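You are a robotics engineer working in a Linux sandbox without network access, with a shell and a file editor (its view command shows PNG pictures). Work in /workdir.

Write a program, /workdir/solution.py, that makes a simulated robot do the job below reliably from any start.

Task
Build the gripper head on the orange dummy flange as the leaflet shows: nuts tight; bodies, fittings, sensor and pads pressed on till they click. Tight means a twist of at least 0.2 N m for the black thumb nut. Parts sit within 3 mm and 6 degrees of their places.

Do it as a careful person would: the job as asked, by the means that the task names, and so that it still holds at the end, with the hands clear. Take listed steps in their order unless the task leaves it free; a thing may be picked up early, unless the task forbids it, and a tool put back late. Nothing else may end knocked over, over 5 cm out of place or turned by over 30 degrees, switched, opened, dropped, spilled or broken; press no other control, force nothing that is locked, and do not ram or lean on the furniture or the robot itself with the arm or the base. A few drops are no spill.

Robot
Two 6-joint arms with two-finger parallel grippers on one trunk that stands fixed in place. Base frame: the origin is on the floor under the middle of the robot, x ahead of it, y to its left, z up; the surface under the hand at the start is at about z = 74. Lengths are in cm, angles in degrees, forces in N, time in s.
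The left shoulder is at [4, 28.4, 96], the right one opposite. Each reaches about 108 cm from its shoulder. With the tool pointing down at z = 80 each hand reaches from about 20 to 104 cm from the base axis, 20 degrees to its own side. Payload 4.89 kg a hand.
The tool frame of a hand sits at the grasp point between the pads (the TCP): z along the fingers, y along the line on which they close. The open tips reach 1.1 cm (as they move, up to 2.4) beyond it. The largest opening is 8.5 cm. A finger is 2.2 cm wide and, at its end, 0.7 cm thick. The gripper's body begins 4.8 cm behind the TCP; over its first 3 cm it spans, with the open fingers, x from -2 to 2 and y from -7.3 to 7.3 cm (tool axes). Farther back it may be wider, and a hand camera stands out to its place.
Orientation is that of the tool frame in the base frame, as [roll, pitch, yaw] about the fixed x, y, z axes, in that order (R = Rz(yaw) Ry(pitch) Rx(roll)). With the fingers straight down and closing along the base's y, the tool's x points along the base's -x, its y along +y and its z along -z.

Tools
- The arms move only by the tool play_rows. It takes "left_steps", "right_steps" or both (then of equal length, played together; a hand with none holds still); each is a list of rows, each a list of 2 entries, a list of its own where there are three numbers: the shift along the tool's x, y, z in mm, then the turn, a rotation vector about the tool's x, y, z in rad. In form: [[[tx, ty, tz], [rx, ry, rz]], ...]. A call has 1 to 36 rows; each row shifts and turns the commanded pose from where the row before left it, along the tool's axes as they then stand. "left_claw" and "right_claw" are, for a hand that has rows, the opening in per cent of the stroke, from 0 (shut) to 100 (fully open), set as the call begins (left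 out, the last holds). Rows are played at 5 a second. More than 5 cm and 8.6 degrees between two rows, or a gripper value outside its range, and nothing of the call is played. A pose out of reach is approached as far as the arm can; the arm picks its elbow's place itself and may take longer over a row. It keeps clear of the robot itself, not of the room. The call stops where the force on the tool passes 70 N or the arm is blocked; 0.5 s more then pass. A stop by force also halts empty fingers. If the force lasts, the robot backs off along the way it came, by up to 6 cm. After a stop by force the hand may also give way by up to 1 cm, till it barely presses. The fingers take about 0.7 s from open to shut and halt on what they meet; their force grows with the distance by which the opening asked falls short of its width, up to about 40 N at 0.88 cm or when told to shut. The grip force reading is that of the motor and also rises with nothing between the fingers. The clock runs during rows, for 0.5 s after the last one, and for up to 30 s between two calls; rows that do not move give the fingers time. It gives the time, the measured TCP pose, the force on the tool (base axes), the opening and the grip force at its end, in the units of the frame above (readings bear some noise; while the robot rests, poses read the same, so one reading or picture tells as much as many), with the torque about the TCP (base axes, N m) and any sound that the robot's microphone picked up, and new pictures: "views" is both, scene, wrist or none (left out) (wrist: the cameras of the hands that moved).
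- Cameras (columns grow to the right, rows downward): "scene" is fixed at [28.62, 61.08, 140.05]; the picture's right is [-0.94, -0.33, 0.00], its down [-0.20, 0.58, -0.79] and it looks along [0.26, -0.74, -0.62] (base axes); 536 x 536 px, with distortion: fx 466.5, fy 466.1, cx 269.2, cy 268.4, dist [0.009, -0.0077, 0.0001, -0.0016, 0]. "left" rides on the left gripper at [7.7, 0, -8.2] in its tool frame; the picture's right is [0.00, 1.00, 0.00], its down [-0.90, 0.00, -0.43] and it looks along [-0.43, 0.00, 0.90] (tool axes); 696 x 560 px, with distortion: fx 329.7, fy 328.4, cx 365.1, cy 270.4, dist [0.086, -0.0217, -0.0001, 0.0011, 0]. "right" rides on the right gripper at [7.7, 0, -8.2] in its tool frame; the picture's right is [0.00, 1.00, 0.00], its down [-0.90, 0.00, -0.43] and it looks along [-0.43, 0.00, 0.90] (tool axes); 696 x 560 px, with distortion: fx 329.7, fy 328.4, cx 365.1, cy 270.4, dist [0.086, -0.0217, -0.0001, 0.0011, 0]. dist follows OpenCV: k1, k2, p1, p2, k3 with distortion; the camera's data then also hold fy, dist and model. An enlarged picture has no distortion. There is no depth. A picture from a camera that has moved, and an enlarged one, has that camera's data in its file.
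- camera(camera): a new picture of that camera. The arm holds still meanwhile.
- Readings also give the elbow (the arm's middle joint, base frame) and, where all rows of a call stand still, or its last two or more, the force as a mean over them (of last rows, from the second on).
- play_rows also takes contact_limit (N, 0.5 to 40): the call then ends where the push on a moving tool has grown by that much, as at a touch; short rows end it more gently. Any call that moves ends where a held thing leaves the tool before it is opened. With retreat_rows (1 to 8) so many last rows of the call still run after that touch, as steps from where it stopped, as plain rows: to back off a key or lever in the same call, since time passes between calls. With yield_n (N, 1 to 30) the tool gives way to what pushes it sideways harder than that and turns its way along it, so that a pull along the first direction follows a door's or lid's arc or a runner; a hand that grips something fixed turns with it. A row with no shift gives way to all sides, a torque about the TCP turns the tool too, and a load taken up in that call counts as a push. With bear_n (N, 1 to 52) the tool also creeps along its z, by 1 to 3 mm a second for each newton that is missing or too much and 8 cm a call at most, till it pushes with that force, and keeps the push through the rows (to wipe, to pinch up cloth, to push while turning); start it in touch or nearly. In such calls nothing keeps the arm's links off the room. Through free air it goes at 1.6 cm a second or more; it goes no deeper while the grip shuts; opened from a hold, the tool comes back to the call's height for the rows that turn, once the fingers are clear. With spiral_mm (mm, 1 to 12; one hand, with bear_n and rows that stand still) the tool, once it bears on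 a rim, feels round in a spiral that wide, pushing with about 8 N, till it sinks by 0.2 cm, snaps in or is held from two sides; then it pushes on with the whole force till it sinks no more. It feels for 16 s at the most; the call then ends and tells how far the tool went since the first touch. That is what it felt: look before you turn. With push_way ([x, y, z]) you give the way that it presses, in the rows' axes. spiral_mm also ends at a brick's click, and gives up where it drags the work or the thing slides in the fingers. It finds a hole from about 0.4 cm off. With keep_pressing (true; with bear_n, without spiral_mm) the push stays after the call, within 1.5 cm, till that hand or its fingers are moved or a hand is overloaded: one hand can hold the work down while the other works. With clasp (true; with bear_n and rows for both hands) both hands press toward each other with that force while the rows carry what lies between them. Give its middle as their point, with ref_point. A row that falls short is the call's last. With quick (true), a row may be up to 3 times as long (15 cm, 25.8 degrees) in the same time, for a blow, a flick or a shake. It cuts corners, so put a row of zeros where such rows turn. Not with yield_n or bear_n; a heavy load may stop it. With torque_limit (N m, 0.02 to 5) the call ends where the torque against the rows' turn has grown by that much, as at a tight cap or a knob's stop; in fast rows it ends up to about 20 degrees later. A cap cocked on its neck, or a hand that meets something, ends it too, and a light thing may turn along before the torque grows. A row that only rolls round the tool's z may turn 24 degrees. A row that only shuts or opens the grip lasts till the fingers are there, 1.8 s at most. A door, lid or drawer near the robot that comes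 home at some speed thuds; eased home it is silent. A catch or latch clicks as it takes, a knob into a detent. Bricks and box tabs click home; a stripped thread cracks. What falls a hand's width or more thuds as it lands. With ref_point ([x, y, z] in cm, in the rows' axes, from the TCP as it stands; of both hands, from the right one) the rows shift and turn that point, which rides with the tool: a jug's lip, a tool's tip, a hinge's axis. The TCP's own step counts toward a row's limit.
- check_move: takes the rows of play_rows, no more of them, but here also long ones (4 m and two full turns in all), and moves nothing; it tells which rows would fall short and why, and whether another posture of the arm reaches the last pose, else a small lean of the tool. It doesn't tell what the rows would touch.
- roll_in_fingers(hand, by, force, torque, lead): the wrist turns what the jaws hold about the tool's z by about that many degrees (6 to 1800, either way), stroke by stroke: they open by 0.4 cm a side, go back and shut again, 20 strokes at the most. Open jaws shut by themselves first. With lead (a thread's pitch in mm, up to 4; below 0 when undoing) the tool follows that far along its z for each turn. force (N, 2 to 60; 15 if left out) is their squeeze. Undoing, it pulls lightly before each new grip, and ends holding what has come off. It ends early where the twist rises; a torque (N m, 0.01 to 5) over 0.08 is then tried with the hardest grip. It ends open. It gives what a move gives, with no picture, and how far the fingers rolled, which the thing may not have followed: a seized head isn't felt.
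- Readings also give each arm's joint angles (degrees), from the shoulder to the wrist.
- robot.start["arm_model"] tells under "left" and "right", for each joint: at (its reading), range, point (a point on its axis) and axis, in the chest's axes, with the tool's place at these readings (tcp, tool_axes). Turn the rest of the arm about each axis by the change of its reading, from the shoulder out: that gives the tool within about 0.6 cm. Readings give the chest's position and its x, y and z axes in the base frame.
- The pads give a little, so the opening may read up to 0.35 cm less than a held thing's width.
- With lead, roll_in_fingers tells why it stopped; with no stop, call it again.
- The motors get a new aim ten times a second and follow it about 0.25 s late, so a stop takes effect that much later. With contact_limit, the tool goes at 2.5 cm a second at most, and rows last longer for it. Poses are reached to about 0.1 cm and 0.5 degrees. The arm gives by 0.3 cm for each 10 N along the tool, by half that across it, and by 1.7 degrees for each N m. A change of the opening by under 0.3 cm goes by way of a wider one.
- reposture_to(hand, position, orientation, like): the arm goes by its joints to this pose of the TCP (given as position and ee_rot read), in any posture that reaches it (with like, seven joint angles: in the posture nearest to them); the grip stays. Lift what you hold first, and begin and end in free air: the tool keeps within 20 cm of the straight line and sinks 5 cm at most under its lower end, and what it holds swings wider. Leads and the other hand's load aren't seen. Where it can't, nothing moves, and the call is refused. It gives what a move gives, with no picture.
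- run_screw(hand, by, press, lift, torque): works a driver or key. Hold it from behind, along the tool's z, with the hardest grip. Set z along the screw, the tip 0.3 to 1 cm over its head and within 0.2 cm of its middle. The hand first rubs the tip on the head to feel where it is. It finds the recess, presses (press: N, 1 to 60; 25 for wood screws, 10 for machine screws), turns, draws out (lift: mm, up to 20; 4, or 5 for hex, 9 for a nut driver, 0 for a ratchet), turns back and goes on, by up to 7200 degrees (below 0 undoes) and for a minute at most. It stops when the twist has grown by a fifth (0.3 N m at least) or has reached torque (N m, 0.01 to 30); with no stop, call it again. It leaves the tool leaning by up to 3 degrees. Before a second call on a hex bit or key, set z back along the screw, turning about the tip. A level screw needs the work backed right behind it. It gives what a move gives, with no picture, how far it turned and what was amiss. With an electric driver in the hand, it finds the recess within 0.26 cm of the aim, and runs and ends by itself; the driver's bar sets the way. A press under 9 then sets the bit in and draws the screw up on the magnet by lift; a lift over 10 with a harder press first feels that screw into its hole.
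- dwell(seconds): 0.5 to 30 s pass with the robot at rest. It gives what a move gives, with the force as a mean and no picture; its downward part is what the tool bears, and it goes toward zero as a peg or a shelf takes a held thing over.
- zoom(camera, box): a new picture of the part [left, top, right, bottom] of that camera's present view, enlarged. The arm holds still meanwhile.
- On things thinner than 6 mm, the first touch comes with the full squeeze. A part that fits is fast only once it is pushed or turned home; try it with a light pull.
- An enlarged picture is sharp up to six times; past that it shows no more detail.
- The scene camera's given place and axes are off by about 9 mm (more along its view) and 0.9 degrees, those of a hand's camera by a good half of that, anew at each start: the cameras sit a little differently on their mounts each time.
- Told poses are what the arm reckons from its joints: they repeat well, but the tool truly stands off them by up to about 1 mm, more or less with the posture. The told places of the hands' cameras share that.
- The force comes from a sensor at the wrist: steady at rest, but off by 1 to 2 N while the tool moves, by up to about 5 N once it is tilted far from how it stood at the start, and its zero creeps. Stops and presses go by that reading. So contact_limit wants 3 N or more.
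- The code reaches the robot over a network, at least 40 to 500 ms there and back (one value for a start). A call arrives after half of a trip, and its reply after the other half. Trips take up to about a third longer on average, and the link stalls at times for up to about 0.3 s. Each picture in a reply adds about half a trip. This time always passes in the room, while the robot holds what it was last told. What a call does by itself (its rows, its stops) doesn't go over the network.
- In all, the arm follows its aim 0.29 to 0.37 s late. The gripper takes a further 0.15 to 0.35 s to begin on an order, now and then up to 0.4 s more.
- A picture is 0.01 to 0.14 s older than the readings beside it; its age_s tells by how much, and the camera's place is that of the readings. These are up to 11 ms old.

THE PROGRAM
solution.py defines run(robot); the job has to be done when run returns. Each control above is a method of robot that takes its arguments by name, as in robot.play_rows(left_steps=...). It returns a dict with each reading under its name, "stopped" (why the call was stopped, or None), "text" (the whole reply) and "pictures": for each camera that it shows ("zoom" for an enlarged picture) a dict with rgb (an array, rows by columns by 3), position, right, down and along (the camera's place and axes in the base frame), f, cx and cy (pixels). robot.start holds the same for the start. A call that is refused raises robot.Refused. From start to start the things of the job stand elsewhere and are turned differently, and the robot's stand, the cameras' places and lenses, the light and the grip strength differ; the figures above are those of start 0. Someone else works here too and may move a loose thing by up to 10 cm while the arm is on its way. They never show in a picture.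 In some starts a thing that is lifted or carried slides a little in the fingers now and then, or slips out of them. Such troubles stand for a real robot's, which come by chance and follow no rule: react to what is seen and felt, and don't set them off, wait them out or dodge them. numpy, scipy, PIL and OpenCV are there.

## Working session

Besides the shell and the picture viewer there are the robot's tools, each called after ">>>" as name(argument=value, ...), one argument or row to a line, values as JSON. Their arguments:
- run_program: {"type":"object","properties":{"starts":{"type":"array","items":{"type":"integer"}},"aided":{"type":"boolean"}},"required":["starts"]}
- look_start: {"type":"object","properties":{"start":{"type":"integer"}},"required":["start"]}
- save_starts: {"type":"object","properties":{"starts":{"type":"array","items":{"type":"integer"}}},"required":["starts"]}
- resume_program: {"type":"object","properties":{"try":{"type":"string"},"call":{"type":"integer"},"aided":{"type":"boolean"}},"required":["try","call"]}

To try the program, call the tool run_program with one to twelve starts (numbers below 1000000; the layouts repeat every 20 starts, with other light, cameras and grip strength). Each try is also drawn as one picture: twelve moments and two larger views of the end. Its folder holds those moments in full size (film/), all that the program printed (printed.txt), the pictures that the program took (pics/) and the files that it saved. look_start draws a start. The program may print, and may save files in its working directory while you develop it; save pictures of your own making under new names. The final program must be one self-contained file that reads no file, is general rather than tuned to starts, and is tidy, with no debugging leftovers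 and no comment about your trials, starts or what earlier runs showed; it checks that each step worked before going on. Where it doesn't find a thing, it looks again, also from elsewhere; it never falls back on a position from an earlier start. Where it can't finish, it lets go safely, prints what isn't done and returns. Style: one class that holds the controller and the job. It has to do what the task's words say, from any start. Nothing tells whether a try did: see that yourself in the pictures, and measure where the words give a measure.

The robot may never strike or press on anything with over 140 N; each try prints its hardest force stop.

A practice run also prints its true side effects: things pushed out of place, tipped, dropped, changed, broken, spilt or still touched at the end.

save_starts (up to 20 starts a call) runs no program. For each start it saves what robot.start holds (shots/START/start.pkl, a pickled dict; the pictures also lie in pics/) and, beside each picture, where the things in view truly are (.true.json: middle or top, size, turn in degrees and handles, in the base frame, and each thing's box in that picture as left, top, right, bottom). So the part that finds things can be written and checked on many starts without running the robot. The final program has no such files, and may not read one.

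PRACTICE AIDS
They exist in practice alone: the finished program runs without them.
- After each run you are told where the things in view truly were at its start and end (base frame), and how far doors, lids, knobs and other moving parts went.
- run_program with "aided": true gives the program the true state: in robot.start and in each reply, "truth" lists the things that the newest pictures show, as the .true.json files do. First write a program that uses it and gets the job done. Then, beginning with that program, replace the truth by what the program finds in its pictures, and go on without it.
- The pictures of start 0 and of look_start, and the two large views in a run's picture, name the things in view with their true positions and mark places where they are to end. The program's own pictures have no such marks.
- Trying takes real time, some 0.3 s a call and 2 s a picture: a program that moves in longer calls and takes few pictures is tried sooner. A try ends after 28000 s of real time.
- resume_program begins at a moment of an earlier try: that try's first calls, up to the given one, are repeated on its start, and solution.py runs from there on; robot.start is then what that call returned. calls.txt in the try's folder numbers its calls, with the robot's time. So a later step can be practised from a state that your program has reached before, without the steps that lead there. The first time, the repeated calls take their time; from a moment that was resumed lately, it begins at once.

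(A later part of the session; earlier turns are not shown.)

```bash
cd /workdir && ls && wc -l src/*.py && cat mk.sh mkfinal.py x_exp.py
```

```text
all_find.sh
benches.pk
cal.pk
dev.py
dims.pk
dims.py
dims2.py
dims3.py
e1.py
e2.py
ed.py
held.pk
leaf.pk
lg.py
lib0.py
mk.sh
mkfinal.py
mont.py
o1.txt
o2.txt
ortho0.py
pics
runs
shots
solution.py
src
src_014
src_015
src_017
src_018
start0
t0.py
t_a.py
t_at.py
t_b.py
t_cal.py
t_chain.py
t_dbg.py
t_drops.py
t_find.py
t_flange.py
t_flip.py
t_g.py
t_held.py
t_held2.py
t_held3.py
t_host.py
t_lying.py
t_mc.py
t_mc2.py
t_pecks.py
t_pecks2.py
t_plan.py
t_refind.py
t_review.py
t_route.py
t_show.py
t_slide.py
t_why.py
tri.py
v
vn.py
x_exp.py
x_log.py
x_survey.py
   198 src/10_geometry.py
   239 src/20_models.py
   351 src/30_vision.py
   203 src/40_finder.py
    37 src/42_held.py
   144 src/45_grips.py
   354 src/50_motion.py
   165 src/60_job.py
   369 src/70_mount.py
  2060 total
cat src/*.py x_log.py x_exp.py > solution.py; python -m pyflakes solution.py 2>/dev/null; python -c "import ast;ast.parse(open('solution.py').read())"
import glob,re,sys
s=''.join(open(f).read() for f in sorted(glob.glob('/workdir/src/*.py')))
out=[l for l in s.split('\n') if not (re.match(r'\s*(NOTE|DEBUG|PLAN|P)\(',l) or l.endswith('#dev') or re.match(r'\s*self\.goal = ',l))]
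s='\n'.join(out).rstrip('\n')+'\n\n\ndef run(robot):\n    GripperHeadJob(robot).run()\n'
open(sys.argv[1] if len(sys.argv)>1 else '/workdir/solution.py','w').write(s)


DROPS = dict.fromkeys('nut body fitting sensor jaw pad'.split(), 1); UPTO = 17; CHANCE = 0.4
def provoke(job):
    rng = np.random.default_rng(int(np.sum(job.robot.start['pictures']['scene']['rgb'], dtype=np.int64))); done = Counter(); carry = job.carry
    def dropping(goal):
        k = len(job.mounted); kind = job.load.kind
        poses = job.route(goal, job.gap())
        if done[k] < DROPS.get(kind, 0) and poses is not None:
            done[k] += 1
            if rng.random() < CHANCE:
                n = int(rng.integers(0, len(poses) + 1))
                if n: job.follow(poses[:n])
                rest = list(poses[n:n + 4]) or [poses[-1]]
                job.follow(rest, min(job.gap() + 2.5, 8.5)); job.play([STILL] * 3); job.glide(shift(z=3) @ job.tool()); job.play([STILL], 0)
                P('   PROVOKED', kind, n, len(poses), fm(apply(inverse(job.bench), job.tool()[:3, 3]), 1)); job.check_load()
        carry(goal)
    job.carry = dropping
    build = job.build
    def limited(seat, step):
        if len(job.mounted) >= UPTO: raise RuntimeError('dev abort')
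        build(seat, step)
    if UPTO < 17: job.build = limited
def run(robot):
    job = GripperHeadJob(robot); instrument(job); provoke(job)
    try:
        job.run()
    except Exception:
        P(traceback.format_exc()); print(traceback.format_exc()[-300:] if 'dev abort' not in traceback.format_exc() else 'ABORT')
    print('mounted', len(job.mounted), 'clicks', job.clicks, 'calls', LOG.n, 'cpu', round(time.process_time())); dump(job)
```

```bash
cd /workdir && cat src/50_motion.py
```

```text
# -------------------------------------------------------------------------------------------- the job

HANDS = ("left", "right")
STILL = np.zeros(6)
APPROACH = 7.5
ATTEMPTS = 30
SEATED = 0.3

# Where to try next when a part lands on the rim of its seat: along the finger pads, and across them.
PECKS = [(0, 0)] + sorted(((0.08 * i + 0.04 * (j % 2), 0.07 * j) for i in range(-4, 5) for j in range(-2, 3)),
                          key=lambda peck: np.hypot(peck[0], 1.6 * peck[1]))[:27]


def rounded(step):
    return np.r_[np.round(step[:3], 2), np.round(step[3:], 4)]


class Setback(Exception):
    """A step did not work and has to be made good."""


class GripperHeadJob:
    """Holds the robot, what is known of the bench, and the steps of the job."""

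    def __init__(self, robot):
        self.robot = robot
        self.reply = robot.start
        self.commanded = {hand: self.measured(hand) for hand in HANDS}
        self.clicks = 0
        self.unheard = 0
        self.arms = {hand: arm_of(robot.start, hand) for hand in HANDS}
        self.corrections = {hand: np.eye(4) for hand in HANDS}
        self.rests = {}
        self.seats = leaflet_seats()
        self.bench = None
        self.flanges = {}
        self.leaflet = None
        self.loose = []
        self.mounted = []
        self.failed_grips = []
        self.load = None
        self.hand = None

    # ---- the robot

    def call(self, name, **arguments):
        """Calls a control of the robot, keeps its readings, and counts the catches that are heard to take or let go."""
        try:
            reply = getattr(self.robot, name)(**arguments)
        except self.robot.Refused as refusal:
            raise Setback(f"the robot refused {name}: {refusal}") from refusal
        for heard in re.findall(r"heard: (.*)", reply.get("text") or ""):
            self.clicks += heard.count("snap") - heard.count("pop")
        if name not in ("camera", "zoom"):
            self.reply = reply
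        return reply

    def measured(self, hand=None):
        hand = hand or self.hand
        pose = shift(*self.reply[f"{hand}_position"])
        pose[:3, :3] = Rotation.from_euler("xyz", self.reply[f"{hand}_ee_rot"], degrees=True).as_matrix()
        return pose

    def tool(self, hand=None):
        return self.commanded[hand or self.hand]

    def gap(self, hand=None):
        return float(np.clip(self.reply[f"{hand or self.hand}_finger_gap"], 0, STROKE))

    def play(self, steps, gap=None, **options):
        """Plays steps of the working tool, rounded as the robot rounds them.  Returns why it stopped, if it did."""
        steps = [rounded(step) for step in steps]
        options[f"{self.hand}_steps"] = [[(10 * step[:3]).tolist(), step[3:].tolist()] for step in steps]
        if gap is not None:
            options[f"{self.hand}_claw"] = float(np.clip(100 * gap / STROKE, 0, 100))
        stopped = self.call("play_rows", **options)["stopped"] or ""
        rows = int(re.search(r"row (\d+)", stopped)[1]) if "row's line" in stopped else len(steps)
        tool = np.linalg.multi_dot([self.tool()] + [twist(step) for step in steps[:rows]])
        if "row's line" in stopped and "torque" not in stopped:
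            way = unit(steps[rows - 1][:3])
            tool = tool @ shift(*way * (way @ apply(inverse(tool), self.measured()[:3, 3])))
        on_course = (not stopped or "row's line" in stopped) and is_near(tool, self.measured(), 0.5 if stopped else 0.8, 2)
        self.commanded[self.hand] = tool if on_course else self.measured()
        return stopped

    def follow(self, poses, gap=None, settle=0, **options):
        """Leads the tool through the poses, one a row.  Tells whether it got to the last."""
        poses = list(poses) + [poses[-1]] * settle
        for first in range(0, len(poses), 36):
            tool, steps = self.tool(), []
            for pose in poses[first:first + 36]:
                steps.append(rounded(untwist(inverse(tool) @ pose)))
                tool = tool @ twist(steps[-1])
            if self.play(steps, gap, **options) or not is_near(self.measured(), tool, 0.8, 2):
                return False
        return True

    def glide(self, goal, step=1.5, **options):
        """A straight move."""
        arm = self.arms[self.hand]
        start, end = tool_numbers(arm, self.tool()), tool_numbers(arm, goal)
        end[3] = start[3] + (end[3] - start[3] + 180) % 360 - 180
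        return self.follow(sweep(start, end, step), **options)

    def look(self, point=None, radius=None):
        """A view from the working hand's camera, enlarged round a point if one is given."""
        if point is None:
            picture = self.call("camera", camera=self.hand)["pictures"][self.hand]
        else:
            lens = self.robot.start["pictures"][self.hand]
            size = np.array(lens["rgb"].shape[1::-1])
            local = apply(inverse(self.tool() @ CAMERA_MOUNT @ self.corrections[self.hand]), point)
            depth = max(local[2], 3.0)
            half = np.clip(lens["f"] * radius / depth, 60, size / 2)
            middle = np.clip(lens["f"] * local[:2] / depth + [lens["cx"], lens["cy"]], half, size - half)
            box = np.rint(np.r_[middle - half, middle + half]).astype(int).tolist()
            picture = self.call("zoom", camera=self.hand, box=box)["pictures"]["zoom"]
        return self.hand_view(self.hand, picture)

    def hand_view(self, hand, picture):
        tool = self.commanded[hand] = told_camera(picture) @ inverse(CAMERA_MOUNT)
        view = view_of(picture, self.corrections[hand], [Record(form=hand_shape(self.gap(hand)), pose=tool)])
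        view.tool = tool
        return view

    # ---- keeping clear

    def on_bench(self, *forms):
        if self.bench is None:
            return []
        leaflet = self.leaflet or Record(form=LEAFLET_RANGE, pose=self.bench)
        return [leaflet if form is LEAFLET else Record(form=form, pose=self.bench) for form in forms]

    def things(self, *left_out):
        """All that stands on the bench."""
        parts = [part for part in self.loose + self.mounted if not is_among(part, left_out)]
        return self.on_bench(FLANGE, RACKS, LEAFLET, MACHINE) + parts

    def as_drawn(self, seat):
        """The part in a seat as the leaflet places it, free of the errors of measuring."""
        return Record(form=seat.form, pose=self.bench @ seat.place)

    def arm_room(self, hand, tools, idle=None):
        """For each tool pose, how far the arm's links stay from everything; below zero if it is out of reach."""
        posture = postures(self.arms[hand], tools)
        room = clearance(posture.balls[:, :-3], self.on_bench(WALL, MACHINE, LEAFLET, TABLE_TOP), 6) - 0.6
        room = np.minimum(room, posture.balls[:, :17, 2].min(axis=1) - MAT_LEVEL - 7)
        body = carried(tools, hand_balls(STROKE)[-7:])
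        room = np.minimum(room, balls_apart(body, posture.balls[:, -10:]) - 2)
        other = HANDS[hand == "left"]
        idle = self.rests.get(other) if idle is None else idle
        if idle is not None:
            theirs = np.concatenate([postures(self.arms[other], idle[None]).balls,
                                     carried(idle[None], np.r_[hand_balls(STROKE)[-7:], [[0, 0, -4, 7]]])], axis=1)
            room = np.minimum(room, balls_apart(np.concatenate([body, posture.balls[:, :17]], axis=1), theirs) - 3)
        return np.where(posture.reached, room, -9.0)

    def room(self, hand, tools, gap, things, load=None, idle=None):
        """For each tool pose, how far arm, hand and load stay from the things and the furniture."""
        balls = hand_balls(gap)
        if load is not None:
            points = apply(load.grip, load.form.cloud)
            balls = np.vstack([balls, np.c_[points, np.zeros(len(points))][::1 + len(points) // 300]])
        fixed = self.on_bench(WALL, TABLE_TOP) + [Record(form=STAND, pose=np.eye(4))]
        rooms = []
        for some in np.array_split(tools, 1 + len(tools) // 500):
            placed = np.concatenate([carried(some, balls), postures(self.arms[hand], some).balls[:, 6:17]], axis=1)
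            rooms.append(np.minimum(clearance(placed, things + fixed), self.arm_room(hand, some, idle) + 1))
        return np.concatenate(rooms)

    def route(self, goal, gap):
        """Tool poses that lead to the goal clear of everything, by way of higher places if need be."""
        arm, things, idle = self.arms[self.hand], self.things(), self.tool(HANDS[self.hand == "left"])

        def room(tools):
            return self.room(self.hand, tools, gap, things, self.load, idle)

        @functools.lru_cache(maxsize=None)
        def margin(a, b):
            """The least room between two stops, not counting where it is no tighter than at the route's near end."""
            tools = sweep(stops[a], stops[b], 1.2, 4)
            apart = np.linalg.norm(tools[:, None, :3, 3] - ends[:, :3, 3], axis=2)
            rooms, excused = room(tools), (tightness - 0.15 + 0.04 * np.maximum(apart - 12, 0)).min(axis=1)
            return min(rooms[rooms < excused], default=3) if postures(arm, tools[2:]).reached.all() else -9

        ends = np.array([self.tool(), goal])
        tightness = room(ends)
        start, end = (tool_numbers(arm, pose) for pose in ends)
        stops, firsts, lasts = [start, end], [0], [1]
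        for numbers, chosen in ((start, firsts), (end, lasts)):
            inward = unit((arm.base - numbers[:3]) * [1, 1, 0] - [0, arm.base[1], 0])
            for height, back, level in itertools.product((88, 93, 99, 106, 118), (0, 4, 12, 25), (1, 0)):
                if height > numbers[2] - 6 and (level or back):
                    chosen.append(len(stops))
                    stops.append(np.r_[(numbers[:3] + back * inward)[:2], height, numbers[3], level * numbers[4:]])
        weights = np.array([1, 1, 1, 0.2, 0.3, 0.3])
        ways = [list(dict.fromkeys([0, a, b, 1])) for a in firsts for b in lasts]
        ways.sort(key=lambda way: np.linalg.norm(np.diff([stops[k] for k in way], axis=0) * weights, axis=1).sum())
        for (wanted, pace), way in itertools.product([(2, 2.5 if self.load else 3.5), (0.8, 1.5)], ways):
            pairs = list(zip(way, way[1:]))
            if all(margin(*pair) >= wanted for pair in pairs[::2] + pairs[1::2]):
                return np.concatenate([sweep(stops[a], stops[b], pace, 7) for a, b in pairs])
        return None

    def travel(self, goal, gap=None, settle=1):
        poses = self.route(goal, max(self.gap(), gap or 0))
        return poses is not None and self.follow(poses, gap, settle)

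    def choose_rests(self):
        """Where each arm waits while the other works: away from the flange and from what is too near for itself."""
        mat = ground_grid(self.bench, (-22, 0, -38, 36), 3, 0).reshape(-1, 3)
        posts = apply(self.bench, [[0, side * POST, 0] for side in BOTH])
        for hand, side in zip(HANDS, (1, -1)):
            places = [*itertools.product((108, 116, 124), (32, 26, 20), (36, 42)), (110, 41, 60)]
            tools = np.array([tool_pose([x, side * y, z]) for z, y, x in places])
            needed = np.vstack([posts, mat[np.linalg.norm((mat - self.arms[hand].base)[:, :2], axis=1) < 27]])
            apart = np.linalg.norm(tools[:, None, :2, 3] - needed[:, :2], axis=2).min(axis=1)
            room = np.minimum(self.room(hand, tools, STROKE, self.things()), 2.5)
            self.rests[hand] = tools[np.argmax(room + 0.1 * (apart > 16))]

    def use(self, hand):
        """Makes a hand the working one, after sending the other to its rest."""
        if hand != self.hand:
            self.hand = HANDS[hand == "left"]
            if distance(self.tool(), self.rests[self.hand]) > 2:
                self.travel(self.rests[self.hand], settle=0)
            self.hand = hand

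    def viewpoints(self, hand, point, away, yaw=None, tilt=(0, 0)):
        """Free tool poses from which the camera sees a point past the fingers, each with its cost, best first."""
        arm = self.arms[hand]
        if yaw is None:
            yaw = 0.5 * np.degrees(np.arctan2(point[1] - arm.base[1], point[0] - arm.base[0]))
        aim = shift(*(-CAMERA_MOUNT[:3, 3] - away * unit(np.array([-0.16, 0, 1]))))
        leans = (0, -12, 12, -24, 24, -38, 38)
        options = np.array(list(itertools.product((0, -30, 30, -70, 70), leans, leans)), float)
        tools = np.array([tool_pose(point, yaw + option[0], option[1:] + tilt) @ aim for option in options])
        costs = np.linalg.norm(options * [0.3, 1, 1], axis=1)
        order = [k for k in np.argsort(costs)[self.arm_room(hand, tools)[np.argsort(costs)] > 1][:30]]
        free = self.room(hand, tools[order], STROKE, self.things()) > 1.9 if order else []
        return [(costs[k], tools[k]) for k, fine in zip(order, free) if fine]

    def look_at(self, point, away, radius, hands=HANDS, **bearing):
        """Takes the handiest camera to where it sees a point well.  Returns the view, or None."""
        options = [(cost + 8 * (hand != self.hand), hand, tool) for hand in hands
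                   for cost, tool in self.viewpoints(hand, point, away, **bearing)[:3]]
        for _, hand, tool in sorted(options, key=lambda option: option[0]):
            self.use(hand)
            if self.travel(tool, STROKE, settle=2):
                return self.look(point, radius)
        return None

    # ---- finding things

    def find_bench(self):
        """Finds the flange in the first pictures, or else while the hands look about."""
        pictures = self.robot.start["pictures"]
        self.bench = find_flange([view_of(pictures["scene"], np.eye(4))]
                                 + [self.hand_view(hand, pictures[hand]) for hand in HANDS])
        for x, (self.hand, side) in itertools.product((55, 42, 68), zip(HANDS, (1, -1))):
            if self.bench is None and self.travel(tool_pose([x, 22 * side - 8, 114])):
                scene = view_of(self.call("camera", camera="scene")["pictures"]["scene"], np.eye(4))
                self.bench = find_flange([self.look(), scene])
        self.hand = None
        if self.bench is None:
            raise Setback("the flange is not found")

    def calibrate_camera(self, hand, away):
        """Looks at the flange from several sides to learn how the hand's camera sits."""
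        views = []
        for yaw, tilt in ((-75, (0, 0)), (0, (0, -28)), (0, (0, 8)), (75, (0, 0))):
            view = self.look_at(apply(self.bench, [0, 0, 3]), away, 15, [hand], yaw=yaw, tilt=tilt)
            views += [view] if view else []
        flange, correction = calibrate(views, self.bench, self.corrections[hand])
        if len(views) < 3 or agreement(views, FLANGE, flange).edges < 0.7:
            return False
        self.flanges[hand], self.corrections[hand] = flange, correction
        poses = list(self.flanges.values())
        self.bench = shift(*np.mean(poses, axis=0)[:2, 3], MAT_LEVEL) @ turn("z", heading(np.mean(poses, axis=0)))
        for seat in self.open_seats():
            seat.pose, seat.seen_by = flange @ seat.place, hand
        return True

    def views_of(self, places):
        views = [self.look_at(apply(self.bench, [x, y, 1]), 33, 17.5, list(self.flanges)) for x, y in places]
        return [view for view in views if view]

    def views_round(self, point, away, radius, tilts=((22, 0), (0, -30), (-22, 0))):
        """Views of a point from several sides."""
        views = [self.look_at(point, away, radius, list(self.flanges), tilt=tilt) for tilt in tilts]
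        return [view for view in views if view]

    def open_seats(self):
        return [seat for seat in self.seats if not is_among(seat, self.mounted)]

    def missing(self):
        """The kinds of the parts that are needed and whose places are not known."""
        needed, known = (Counter(part.kind for part in parts) for parts in (self.open_seats(), self.loose))
        return list((needed - known).elements())

    def review(self, views, anywhere=False):
        """Forgets the loose parts whose places the views show empty, and adds the missing ones that they show.

        Those are sought on the table or, with anywhere, also on top of what stands there."""
        for part in list(self.loose):
            match = measure(views, part.kind, part.pose, self.things(part)).match
            if match.length > 5 * part.form.radius and match.edges < 0.4:
                self.forget(part)
                P("   forgot", part.kind, fm(middle_of(part)), round(match.edges, 2))
        things = self.things()
        supports = [thing for thing in things if anywhere and is_among(thing.form, BROAD)]
        for part in find_parts(views, self.bench, things, self.missing(), supports):
            part.pose = grounded(part, self.bench)
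            self.loose.append(part)
            NOTE("found", views[-1], part, part)
        for part in self.loose:
            if part.kind == "pad" and not is_among(part, things) and (self.mounted or is_lying(part.pose)):
                self.find_socket(part)

    def find_socket(self, pad):
        """Looks all round a pad that may have tumbled, as only its socket tells which way it lies."""
        views = self.views_round(middle_of(pad), 24, 5, ((-35, 0), (0, 35), (35, 0), (0, -35)))
        found = [measure(views, "pad", pad.pose @ tumble, self.things(pad)) for tumble in PAD_TUMBLES]
        P("   socket", len(views), [(round(lean(one.pose)), round(one.match.merit, 1)) for one in found])
        pad.pose = grounded(max(found, key=lambda one: one.match.merit + 0.3 * (lean(one.pose) < 20)), self.bench)

    def forget(self, part):
        self.loose = [other for other in self.loose if other is not part]

    def survey(self):
        """Looks over the whole bench for the parts."""
        views = []
        for hand, places in (("right", [(0, -16), (0, -33), (18, -35), (-17, -33), (-17, -16), (-17, 1), (0, 1)]),
                             ("left", [(0, 18), (18, 24), (0, 33), (-17, 35), (-17, 18)])):
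            if hand not in self.flanges and not any(self.calibrate_camera(hand, away) for away in (28, 34, 24)):
                continue
            views += self.views_of(places)
        if not views:
            raise Setback("the flange cannot be measured")
        self.leaflet = find_leaflet(views, self.bench, self.leaflet)
        self.review(views)
        if self.missing():
            self.review(views, True)

    def search(self, point):
        """Looks for missing parts round a point, then over the whole bench, then from close by round the flange."""
        self.review(self.views_round(np.r_[point[:2], MAT_LEVEL + 1], 29, 23 if "beam" in self.missing() else 14), True)
        if self.missing():
            self.survey()
        for x, y in ((5, -10), (5, 10), (-4, 0), (0, -27), (6, 0)):
            if self.missing():
                self.review(self.views_round(apply(self.bench, [x, y, 1]), 27, 12), True)
```

```bash
cd /workdir && cat src/60_job.py
```

```text
    # ---- choosing a grip

    def rate(self, hand, poses, offsets, widths, things, slacks=(0.4, 0.2), away=raised):
        """For each tool pose in a part's frame, the best of the part's poses: the tool pose, opening and cost.

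        The fingers, opened by one of the slacks, must be free to move away."""
        tools = (poses[:, None] @ offsets).reshape(-1, 4, 4)
        widths = np.tile(widths, len(poses))
        slopes = np.degrees(np.arccos(np.clip(-tools[:, 2, 2], -1, 1)))
        posture = postures(self.arms[hand], tools)
        costs, openings = np.full(len(tools), np.inf), np.zeros(len(tools))
        for width in set(widths):
            index = np.flatnonzero(posture.reached & (widths == width) & (slopes < 63) & (abs(tools[:, 2, 1]) < 0.72))
            index = index[self.room(hand, tools[index], width, things) > 0.08] if len(index) else index
            for rank, slack in enumerate(slacks):
                if len(index):
                    path = np.concatenate([away(tools[index], length) for length in (0.6, 1.7, 3.2, 5, APPROACH)])
                    room = self.room(hand, path, width + 2 * slack, things).reshape(5, -1).min(axis=0)
                    room = np.minimum(room, clearance(carried(tools[index], hand_balls(width + 2 * slack)), things) + 0.1)
                    cost = 7 * rank + 40 * np.maximum(0.65 - room, 0) + 120 * np.maximum(0.3 - room, 0)
                    cost[room < 0.12] = np.inf
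                    better = index[cost < costs[index]]
                    costs[index], openings[better] = np.minimum(costs[index], cost), width + 2 * slack
                    index = index[cost > 7 * (rank + 1)]
        costs += 0.4 * slopes + 6 * (posture.spin / 150) ** 2 + 0.5 * np.maximum(np.abs(posture.bend - 87) - 55, 0)
        costs += 60 * np.repeat(poses[:, 2, 3] - poses[0, 2, 3], len(offsets))
        for failed in self.failed_grips:
            costs += 40 * (np.abs(tools - failed) * [3, 3, 3, 1] < 1).all(axis=(1, 2))
        best = costs.reshape(len(poses), -1).argmin(axis=0) * len(offsets) + np.arange(len(offsets))
        return Record(tools=tools[best], openings=openings[best], costs=costs[best])

    def ways_to_take(self, part, grips, things):
        """The grips by which either hand can take a part up from among the things, the best first."""
        tables = []
        for hand in self.flanges:
            take = self.rate(hand, alike(part.kind, part.pose), grips.approaches, grips.spans, things,
                             (0.9, 0.5, 0.25), drawn_back)
            tables.append(Record(**vars(grips), takes=take.tools, openings=take.openings, hands=np.full(len(take.tools), hand)))
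            tables[-1].costs = grips.costs + take.costs + 4 * (hand != self.hand)
        ways = joined(tables)
        return some_of(ways, np.argsort(ways.costs)[:np.isfinite(ways.costs).sum()])

    def taking_cost(self, part, things):
        """How much speaks against the best way to take a part up from among the things."""
        return min(self.ways_to_take(part, grips_under(part.kind, 20), things).costs, default=np.inf)

    def plan_with(self, ways, part, goal):
        """Of the ways to take a part, the best one by which it can be put down in the goal's pose, or None."""
        things = self.things(part, *self.mounted) + [self.as_drawn(seat) for seat in self.mounted]
        drops = (0,) if goal.host or part.kind in SLENDER and not is_lying(goal.pose) else (0, 0.25, 0.6, 1.1)
        pose = self.as_drawn(goal).pose if goal.host else goal.pose
        poses = np.concatenate([shift(z=drop) @ alike(part.kind, pose) for drop in drops])
        best = None
        for first, hand in itertools.product(range(0, len(ways.costs), 60), self.flanges):
            some = some_of(ways, first + np.flatnonzero(ways.hands[first:first + 60] == hand))
            if len(some.costs) and (not best or best.cost > some.costs[0] + 8):
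                put = self.rate(hand, poses, some.tools, some.widths, things)
                costs = some.costs + 1.5 * put.costs
                k = costs.argmin()
                best = cheapest([best, Record(
                    part=part, goal=goal, hand=hand, cost=costs[k], grip=inverse(some.tools[k]), width=some.widths[k],
                    approach=some.approaches[k], span=some.spans[k], take=some.takes[k], opening=some.openings[k],
                    put=put.tools[k], release=put.openings[k])])
        return best

    def plan(self, part, seat, *left_out):
        """The best way to bring a part to a seat, or None."""
        for limit in (11, 22, MAKESHIFT):
            ways = self.ways_to_take(part, grips_under(part.kind, limit), self.things(part, *left_out))
            plan = self.plan_with(ways, part, seat)
            if plan and plan.cost < limit + 16:
                break
        return plan

    def free_places(self, part):
        """Ways in which a part could rest on the mat with room round it, the handiest place first."""
        grid = ground_grid(self.bench, (-21, 8, -32, 33), 2, 0).reshape(-1, 3)
        things = self.things(part)
        room = clearance(np.c_[grid + 0.5 * UP, np.zeros(len(grid))][:, None], things, 7)
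        costs = 0.1 * np.linalg.norm(grid[:, :2] - [56, self.bench[1, 3] / 2], axis=1) - room
        while np.isfinite(costs.min()):
            place = grid[costs.argmin()]
            costs[np.linalg.norm(grid - place, axis=1) < 7] = np.inf
            for rotation, period in RESTS[part.kind]:
                for yaw in range(0, period if period > 90 else 1, 45):
                    pose = resting(part.form, turn("z", yaw + heading(self.bench)) @ rotation, place)
                    goal = Record(kind=part.kind, form=part.form, pose=pose, depth=0.0, host=None)
                    if clearance(points_of(goal), things) > 1:
                        yield goal

    def detour(self, part):
        """The best way to bring a part to a place on the mat from which it is easier to put on."""
        seat, things = next(seat for seat in self.open_seats() if seat.kind == part.kind), self.things(part)
        ways, plans = self.ways_to_take(part, grips_of(part.kind), things), []
        if min(ways.costs, default=np.inf) > 60 or part.kind == "beam" and lean(part.pose) > 100:
            more = self.ways_to_take(part, askew_grips(part.kind), things)
            ways = joined([ways] + [some_of(more, np.flatnonzero(more.widths == width)[:30]) for width in set(more.widths)])
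        for place in itertools.islice(self.free_places(part), 60 if len(ways.costs) else 0):
            is_new = distance(place.pose, part.pose) > 5 or lean(inverse(place.pose) @ part.pose) > 40
            plan = self.plan_with(ways, part, place) if is_new else None
            if plan and (not plans or plan.cost < cheapest(plans).cost):
                onward = self.plan(place, seat, part)
                plan.cost += onward.cost if onward else 300 + 3 * lean(place.pose)
                plans.append(plan)
                if cheapest(plans).cost < ways.costs[0] + 45 + 10 * len(plans):
                    break
        return cheapest(plans)

    def gets_hemmed_in(self, part):
        """Whether a part would be hard to take once the parts before it are mounted, and is easier to take now."""
        last = max(k for k, seat in enumerate(self.seats) if seat.kind == part.kind)
        coming = self.seats[len(self.mounted):last]
        if not any(np.linalg.norm((middle_of(part) - middle_of(seat))[:2]) < 9 for seat in coming):
            return False
        later = self.taking_cost(part, self.things(part) + coming)
        return later > 40 and later > self.taking_cost(part, self.things(part)) + 15

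    def choose(self, seat):
        """What to do next for a seat: take a part straight there, or first to a better place, or clear its way."""
        parts = [part for part in self.loose if part.kind == seat.kind]
        parts = [part for part in parts if middle_of(part)[2] > MAT_LEVEL + DISC_TOP] or parts
        others = [part for part in self.loose if part.kind != seat.kind]
        plan = None
        for other in others:
            if not plan and self.gets_hemmed_in(other):
                plan = self.detour(other)
        plan = plan or cheapest(self.plan(part, seat) for part in parts) or cheapest(self.detour(part) for part in parts)
        for part in parts:
            plan = plan or self.clear_round(part)
        return plan

    def clear_round(self, part):
        """The best way to lay aside a neighbour that keeps the fingers from a part, or None."""
        near = [other for other in self.loose if other is not part and clearance(points_of(other), [part], 9) < 5]
        if self.taking_cost(part, self.things(part, *near)) + 15 >= self.taking_cost(part, self.things(part)):
            return None
        near.sort(key=lambda other: (self.taking_cost(part, self.things(part, other)), distance(other.pose, part.pose)))
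        return next(filter(None, map(self.detour, near)), None)

    def plan_push(self, part, push):
        """The best way to hold the shut fingers for a push, or None.  The cost tells where it gets the part."""
        things, plans = self.things(part), []
        below = apply(inverse(self.bench), [middle_of(push.moved)]) * [1, 1, 0] - 4 * UP
        points = points_of(push.moved) + [0, 0, 0.1, 0]
        if clearance(points, self.things(*self.loose) + self.on_bench(TABLE_TOP)) < -0.05 or outside(TABLE_TOP, below)[0] > -3:
            return None
        tilts = [(0, 0)] + [slope * turn("z", yaw)[:2, 0] for slope in (15, 28, 40) for yaw in range(0, 360, 20)]
        turns = np.array([tool_pose([0, 0, 0], yaw, tilt) @ shift(z=-tip_reach(0)) for yaw in range(-90, 270, 45) for tilt in tilts])
        heights = points_of(part)[:, 2]
        turns[:, 2, 3] += heights.min() - carried(turns, hand_balls(0))[:, :, 2].min(axis=1)
        for hand, back, over in itertools.product(self.flanges, (1.8, 2.8), (0.2, 1.05)[:1 + (np.ptp(heights) > 1.3)]):
            stops = [shift(*(push.point + along * push.way)[:2], over) for along in (-back, PUSH / 2 - 1, PUSH - 1)]
            tools = turns[postures(self.arms[hand], stops[0] @ turns).reached]
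            for stop, length in ((0, 0), (1, 0), (2, 0), (0, 3), (0, APPROACH), (2, 3), (2, APPROACH)):
                if len(tools):
                    tools = tools[self.room(hand, drawn_back(stops[stop] @ tools, length), 0, things + [part] * (stop == 0)) > 0.15]
            plans += [Record(part=part, hand=hand, start=stops[0] @ tool, end=stops[-1] @ tool,
                             cost=0.4 * (180 - lean(tool)) - back + 10 * over) for tool in tools]
        plan = cheapest(plans)
        if plan:
            before, after = (np.linalg.norm(middle_of(one) - apply(self.bench, [-12, 0, 0])) for one in (part, push.moved))
            plan.cost += min(self.taking_cost(push.moved, things), 150 if after < max(before, 25) else np.inf)
            plan.cost += 5 * after + 100 * (clearance(points, things) < -0.05)
        return plan
```

```bash
cd /workdir && cat src/70_mount.py
```

```text
    # ---- taking up and putting down

    def visit(self, part, hand, tool, gap):
        """Brings a hand over a part, which then no longer counts as lying there, and measures it from close by."""
        self.use(hand)
        self.failed_grips.append(tool)
        if not self.travel(drawn_back(tool, APPROACH), gap, settle=2):
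            raise Setback("there is no way to the part")
        view = self.look(middle_of(part), part.form.radius + 3)
        self.forget(part)
        seen = measure([view], part.kind, part.pose, self.things(), 0.6)
        NOTE("take", view, seen, part)
        unmoved = part.kind not in FLAT and seen.match.edges > 0.45 and distance(seen.pose, part.pose) < 0.25
        if not seen.sure and not unmoved:
            raise Setback("the part is not where it was")
        return settled(seen)

    def lift(self, length):
        """Takes the hand up or, where there is more room that way, back along its fingers."""
        paths = [np.array([away(self.tool(), stop) for stop in np.linspace(1, length, int(length))]) for away in (raised, drawn_back)]
        rooms = [min(*self.room(self.hand, path, self.gap(), self.things(), self.load), 0.3) for path in paths]
        return self.follow(paths[np.argmax(rooms)], settle=1, contact_limit=20)

    def nudge(self, plan):
        """Slides a part that cannot be gripped a little way over the table."""
        self.visit(plan.part, plan.hand, plan.start, 3)
        self.play([STILL], 0)
        if self.glide(plan.start, 0.5, contact_limit=5) or distance(self.tool(), plan.start) < 0.3:
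            self.glide(moved_to(plan.end, [*plan.end[:2, 3], self.tool()[2, 3]]), 0.4, contact_limit=8)
            self.glide(shift(*0.6 * unit((plan.start - plan.end)[:3, 3])) @ self.tool(), 0.4)
        self.lift(APPROACH)
        self.search(plan.end[:3, 3])

    def take(self, plan):
        """Grips a part and lifts it."""
        part = plan.part
        pose = self.visit(part, plan.hand, plan.take, plan.opening)
        tool = nearest_alike(part.kind, pose, plan.take @ inverse(plan.approach)) @ plan.approach
        self.glide(drawn_back(tool, APPROACH))
        if not self.glide(tool, 0.5, contact_limit=5) and distance(self.tool(), tool) > 0.3:
            raise Setback("the fingers met something")
        self.play([STILL], 0)
        if not min(plan.width, plan.span) - 0.5 < self.gap() < max(plan.width, plan.span) + 0.3:
            self.play([STILL], plan.opening)
            raise Setback("the fingers did not close on the part")
        grip = shift(*apply(inverse(self.tool()), tool[:3, 3]) * [1, 0, 1]) @ plan.grip
        self.load = Record(kind=part.kind, form=part.form, grip=grip, gripped=grip, width=plan.width)
        lifted = self.lift(APPROACH)
        self.check_load()
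        if not lifted and distance(self.tool(), tool) < 4:
            self.glide(tool, 0.5, contact_limit=5)
            self.let_go(plan.opening)
            raise Setback("the part is caught")
        self.failed_grips.pop()

    def check_load(self):
        if "left the tool" in (self.reply["stopped"] or ""):
            self.play([STILL] * 2, 0)
        if self.gap() < 0.3:
            self.load = None
            raise Setback("the part slipped out of the fingers")

    def carry(self, goal):
        arrived = self.travel(goal, settle=2)
        self.check_load()
        if not arrived:
            raise Setback("there is no way to carry the part")

    def aim(self, goal):
        """The tool pose, near the present one, that has the load in the goal's pose."""
        return nearest_alike(goal.kind, goal.pose, self.tool() @ self.load.grip) @ inverse(self.load.grip)

    def sight(self, goal, views):
        """Measures how the load lies in the fingers, and, from this view and the last, where its seat is."""
        load = self.load
        middle, entry = apply(self.tool() @ load.grip, load.form.middle), apply(goal.pose, [0, 0, goal.depth])
        view = self.look((middle + entry) / 2, load.form.radius + 3)
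        view.screens = [Record(form=hand_shape(load.width + 0.2), pose=view.tool)]
        held = find_held(view, load.kind, load.gripped)
        NOTE("slid" if hasattr(held, "slid") else "held", view, held, Record(pose=view.tool @ load.gripped))
        load.grip = inverse(view.tool) @ held.pose
        view.screens.append(held)
        views.append(view)
        if goal.host:
            host = goal.host
            expected = self.flanges[self.hand] @ host.place
            others = [thing for thing in self.things(host) if not thing.form is host.form is FLANGE]
            found = Record(kind=host.kind, form=host.form)
            found.pose = fit(views[-2:], host.form, expected, [0.3, 0.3, 0.06, 0.3, 0.3, 2], (0.3, 0.2, 0.12, 0.08, 0.06), others)
            found.match = agreement([view], host.form, found.pose, others)  #dev
            NOTE("host", view, found, Record(pose=expected))
            goal.pose, goal.seen_by = found.pose @ inverse(host.place) @ goal.place, self.hand

    def hover(self, goal, views):
        """Brings the load just over its goal, looking until it is there."""
        for _ in range(4):
            self.sight(goal, views)
            tool = self.aim(goal)
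            above = shift(z=goal.depth + 0.4) @ tool
            if self.room(self.hand, np.array([above, tool]), self.load.width, self.things()).min() < -0.25:
                raise Setback("the part lies badly in the fingers")
            if is_near(self.tool(), above, 0.35, 2):
                break
            self.glide(above, 0.7, settle=1, contact_limit=6)
            self.check_load()
        return tool

    def lower(self, tool, depth):
        """Lowers the load to a tool pose till it touches, slowly at the rim.  Tells how much higher it stays."""
        heights = np.r_[[depth + 0.35] * 2, np.arange(depth + 0.25, depth - 0.4, -0.08), np.arange(depth - 0.5, -0.6, -0.2)]
        self.follow([shift(z=z) @ tool for z in heights], contact_limit=4)
        self.check_load()
        return self.measured()[2, 3] - tool[2, 3]

    def let_go(self, gap):
        self.play([STILL], gap)
        self.load = None
        self.lift(5)

    def set_down(self, plan):
        place = plan.goal
        place.pose = plan.put @ plan.grip
        self.carry(shift(z=2) @ plan.put)
        self.lower(self.hover(place, []) if plan.span == plan.width and place.kind not in FLAT else plan.put, 0)
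        self.let_go(plan.release)
        self.search(middle_of(place))

    # ---- putting a part on

    def clicks_due(self, *seats):
        """How many more catches have to be heard to take for the mounted parts and these to be fast."""
        return sum(seat.kind in CLICKING for seat in [*self.mounted, *seats]) - self.clicks

    def insert(self, seat):
        """Feels for the seat and presses the load in."""
        views, rims = [], []
        for along, across in PECKS:
            tool = self.hover(seat, views)
            self.goal = tool
            tool = shift(*(along * np.cross(UP, tool[:3, 1]) + across * tool[:3, 1])) @ tool
            rims.append(self.press(seat, tool) - seat.depth)
            if rims[-1] < -0.55:
                return
            if len(rims) > 1 and min(rims[-2:]) > 0.2:
                self.load.gripped = shift(*-min(rims[-2:]) * tool[2, :3]) @ self.load.grip
                rims.clear()
            self.glide(shift(z=seat.depth + 0.45 + max(rims[-1:] + [0])) @ tool, 0.3, settle=1)
            self.check_load()
        raise Setback("the part does not go in")

    def press(self, seat, tool):
        """Lowers the load and, if it enters the seat, presses harder step by step.  Tells how much higher it stays."""
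        clicks = self.clicks
        height = self.lower(tool, seat.depth)
        for force, entered in ((7, 0.1), (10, 0.55), (15, 0.55)):
            home = self.clicks > clicks or height < -0.15 if seat.kind in CLICKING else height < (0.95 if seat.kind == "nut" else 0.25)
            if home or height > seat.depth - entered:
                break
            here = moved_to(tool, self.measured()[:3, 3])
            self.follow([shift(z=-down) @ here for down in np.r_[0, np.arange(0, height + 0.8, 0.1)]], contact_limit=force)
            self.check_load()
            height = self.measured()[2, 3] - tool[2, 3]
        return height

    def stroke(self, seat, degrees, pace, gap, torque):
        """Grips a nut afresh and turns it on.  Tells whether the twist rose to the torque."""
        def roll(total, step, sink):
            count = int(abs(total) / step) + 1
            return [np.array([0, 0, sink / count, 0, 0, np.radians(total / count)])] * count

        arm, width = self.arms[self.hand], HOLDS["nut"][0][0]
        tool = tool_pose(apply(seat.pose, [0, 0, 0.45 + tip_reach(width)]), tool_numbers(arm, self.tool())[3])
        self.play([STILL], width + 0.9)
        if not is_near(self.tool(), tool, 0.4, 2):
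            self.glide(tool, 0.5, contact_limit=8)
        back = roll(postures(arm, tool[None]).spin[0] - degrees / 2, 23, 0)
        self.play([untwist(inverse(self.tool()) @ tool)] + back)
        self.play([STILL], gap)
        if abs(self.gap() - width) > 0.3:
            raise Setback("the nut is not on its stud")
        return "torque" in self.play(roll(degrees, pace, NUT_LEAD * degrees / 360), torque_limit=torque)

    def reach_down(self, tools, gap, seat):
        """Brings a hand over the first of the tool poses at a seat that it has room for, and returns that pose."""
        options = [(min(room, 0.6) - 0.01 * rank - 0.2 * (hand != self.hand), hand, tool) for hand in self.flanges
                   for placed in [self.flanges[hand] @ inverse(self.flanges[seat.seen_by]) @ tools]
                   for rank, (tool, room) in enumerate(zip(placed, self.room(hand, placed, gap, self.things(seat))))]
        merit, hand, tool = max(options, key=lambda option: option[0])
        self.use(hand)
        if merit < -1 or not self.travel(shift(z=5) @ tool, gap, settle=2):
            raise Setback("there is no way to the part")
        seat.pose, seat.seen_by = self.flanges[hand] @ inverse(self.flanges[seat.seen_by]) @ seat.pose, hand
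        return tool

    def tighten(self, seat):
        """Runs a nut down with a light grip, then tightens it with the hardest, well past the twist that is asked."""
        self.reach_down(tool_pose(apply(seat.pose, [0, 0, 3]))[None], 3.5, seat)
        any(self.stroke(seat, 316, 20, 2.1, 0.1) for _ in range(10))
        if not any(self.stroke(seat, 100, 3, 0, 0.24) for _ in range(5)):
            raise Setback("the nut does not get tight")
        self.stroke(seat, 50, 2, 0, 0.36)
        self.let_go(3.4)

    def push_home(self, seat, force):
        """Presses on a part that stands in its seat with the shut finger tips."""
        top = apply(seat.pose, [0, 0, seat.form.corners[:, 2].max()])
        tools = np.array([tool_pose(top, heading(seat.pose) + yaw, (0, -tilt)) @ shift(z=-tip_reach(0) - tilt / 80)
                          for tilt in (0, 8, 16) for yaw in (-90, 0, 180, 90)])
        tool = self.reach_down(tools, 0, seat)
        if self.glide(shift(z=0.7) @ tool, 0.3, settle=1, contact_limit=force):
            self.glide(shift(z=-0.8) @ tool, 0.06, contact_limit=force)
        self.glide(shift(z=5) @ self.tool(), 1.0)
        self.play([STILL], 4)

    def height_in(self, seat, views, rises=(0,)):
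        """How far above its place the views show a part in a seat, or None if they show none there."""
        others, found = self.things(seat), []
        for rise in rises:
            pose = fit(views, seat.form, shift(z=rise) @ seat.pose, [0.06, 0.06, 0.3, 1, 1, 3], (0.3, 0.2, 0.12, 0.08), others)
            match = agreement(views, seat.form, pose, others, 0.1 * (len(views) > 1))
            NOTE("done", views[-1], Record(kind=seat.kind, form=seat.form, pose=pose, match=match), seat)
            x, y, z = apply(inverse(seat.pose), pose[:3, 3])
            if min(match.edges, match.explained, match.colours + 0.15) > 0.5 and np.hypot(x, y) < 0.3:
                found.append((match.merit, z))
        return max(found)[1] if found else None

    def inspect(self, seat):
        """Looks at a seat from three sides for a part in it.  Gives its height as height_in does."""
        views = self.views_round(middle_of(seat), 24, seat.form.radius + 3)
        return self.height_in(seat, views, np.arange(0, seat.depth - 0.3, 0.4))

    def is_down(self, seat):
        """Whether the part in a seat is seen to be right down."""
        height = self.height_in(seat, [self.look(middle_of(seat), seat.form.radius + 3)])
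        if height is None or height > SEATED:
            height = self.inspect(seat)
        if height is None:
            raise Setback("the part does not sit in its place")
        return height < SEATED

    def make_fast(self, seat):
        """Finishes a part that stands in its seat, and counts it as mounted once it is seen and heard to be home."""
        if seat.kind == "nut":
            self.tighten(seat)
        for force in (6, 10, 14, None):
            if self.is_down(seat) and (self.clicks_due(seat) <= 0 or not force):
                self.mounted.append(seat)
                return
            if not force or seat.kind == "nut":
                raise Setback("the part does not go right down")
            self.push_home(seat, force)

    def uppermost(self):
        """The mounted parts that bear no other, the latest first."""
        return [seat for seat in self.mounted[::-1] if seat.kind != "plate" and not any(other.host is seat for other in self.mounted)]

    def close_catches(self):
        """Presses on one part after the other for as long as a catch was heard to let go and not to take again."""
        for seat in self.uppermost():
            if self.clicks_due() > 0 and seat.kind != "nut":
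                self.push_home(seat, 10)
        self.unheard += max(self.clicks_due(), 0)
        self.clicks += self.clicks_due()

    def mount(self, plan):
        seat = plan.goal
        self.carry(shift(z=seat.depth + 3.6) @ plan.put)
        self.insert(seat)
        self.let_go(plan.release)
        self.goal = None
        self.make_fast(seat)

    # ---- the whole job

    def free_hand(self):
        """Lifts the working hand clear, and lays what it holds on the mat."""
        self.goal = None
        if not self.load and self.reply[f"{self.hand}_grip_force"] > 2 and self.gap() > 0.3:
            self.play([STILL], self.gap() + 0.8)
        self.lift(max(MAT_LEVEL + 11 - self.tool()[2, 3], 4))
        load = self.load
        if load:
            for place in self.free_places(load):
                put = self.rate(self.hand, alike(load.kind, place.pose), inverse(load.grip)[None], [load.width], self.things())
                if self.gap() < 0.3:
                    break
                if np.isfinite(put.costs[0]) and self.travel(shift(z=4) @ put.tools[0]):
                    self.glide(shift(z=-1) @ put.tools[0], 0.2, contact_limit=4)
                    break
            self.let_go(self.gap() + 0.8)

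    def recover(self, seat):
        """After a setback: empties the hand, and finds what is missing, be it in the seat."""
        self.free_hand()
        point = self.tool()[:3, 3]
        at_seat = np.linalg.norm(point[:2] - seat.pose[:2, 3]) < 4
        if not at_seat:
            self.search(point)
        if seat.kind in self.missing() and self.inspect(seat) is not None:
            self.make_fast(seat)
        elif at_seat:
            self.search(point)

    def advance(self, seat):
        """Does the next thing toward filling a seat."""
        plan = self.choose(seat)
        PLAN(seat, plan)
        if plan:
            self.take(plan)
            (self.mount if plan.goal is seat else self.set_down)(plan)
            return
        parts = [part for part in self.loose if part.kind == seat.kind]
        plan = cheapest(self.plan_push(part, push) for part in parts for push in pushes(part))
        if not plan:
            raise Setback("the part cannot be reached" if parts else "no such part is found")
        self.nudge(plan)

    def build(self, seat, step):
        """Brings a part to a seat and makes it fast there, making good what goes wrong on the way."""
        reason = "it took too many steps"
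        for _ in range(ATTEMPTS):
            try:
                step(seat)
                step = self.advance
            except Setback as setback:
                P("!!", setback)
                step, reason = self.recover, setback
            if is_among(seat, self.mounted):
                return
        raise Setback(f"the {seat.kind} could not be put on: {reason}")

    def check_over(self):
        """Looks once more at the parts on top, and puts on again any that has come off."""
        for seat in self.uppermost():
            view = self.look_at(middle_of(seat), 22, seat.form.radius + 3, list(self.flanges))
            height = self.height_in(seat, [view]) if view else None
            if height is None or height > SEATED:
                height = self.inspect(seat)
            if height is None or height > SEATED:
                self.mounted = [other for other in self.mounted if other is not seat]
                self.build(seat, self.recover if height is None else self.make_fast)

    def park(self):
        """Lets go of anything held and takes both hands clear."""
        if self.hand and self.rests:
            if self.load or self.tool()[2, 3] < MAT_LEVEL + 18:
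                self.free_hand()
            for self.hand in (self.hand, HANDS[self.hand == "left"]):
                self.travel(self.rests[self.hand], STROKE)

    def run(self):
        try:
            self.find_bench()
            self.choose_rests()
            self.survey()
            if self.missing():
                self.search(apply(self.bench, [7, 0, 0]))
            for seat in self.seats:
                self.build(seat, self.advance)
                self.close_catches()
            self.check_over()
            self.close_catches()
        except Setback as setback:
            print(f"Stopped because {setback}.  Not mounted: {', '.join(seat.kind for seat in self.open_seats()) or 'nothing'}.")
        finally:
            self.park()
        if self.unheard:
            print(f"{self.unheard} of the parts sit in their places but were not heard to click.")
```

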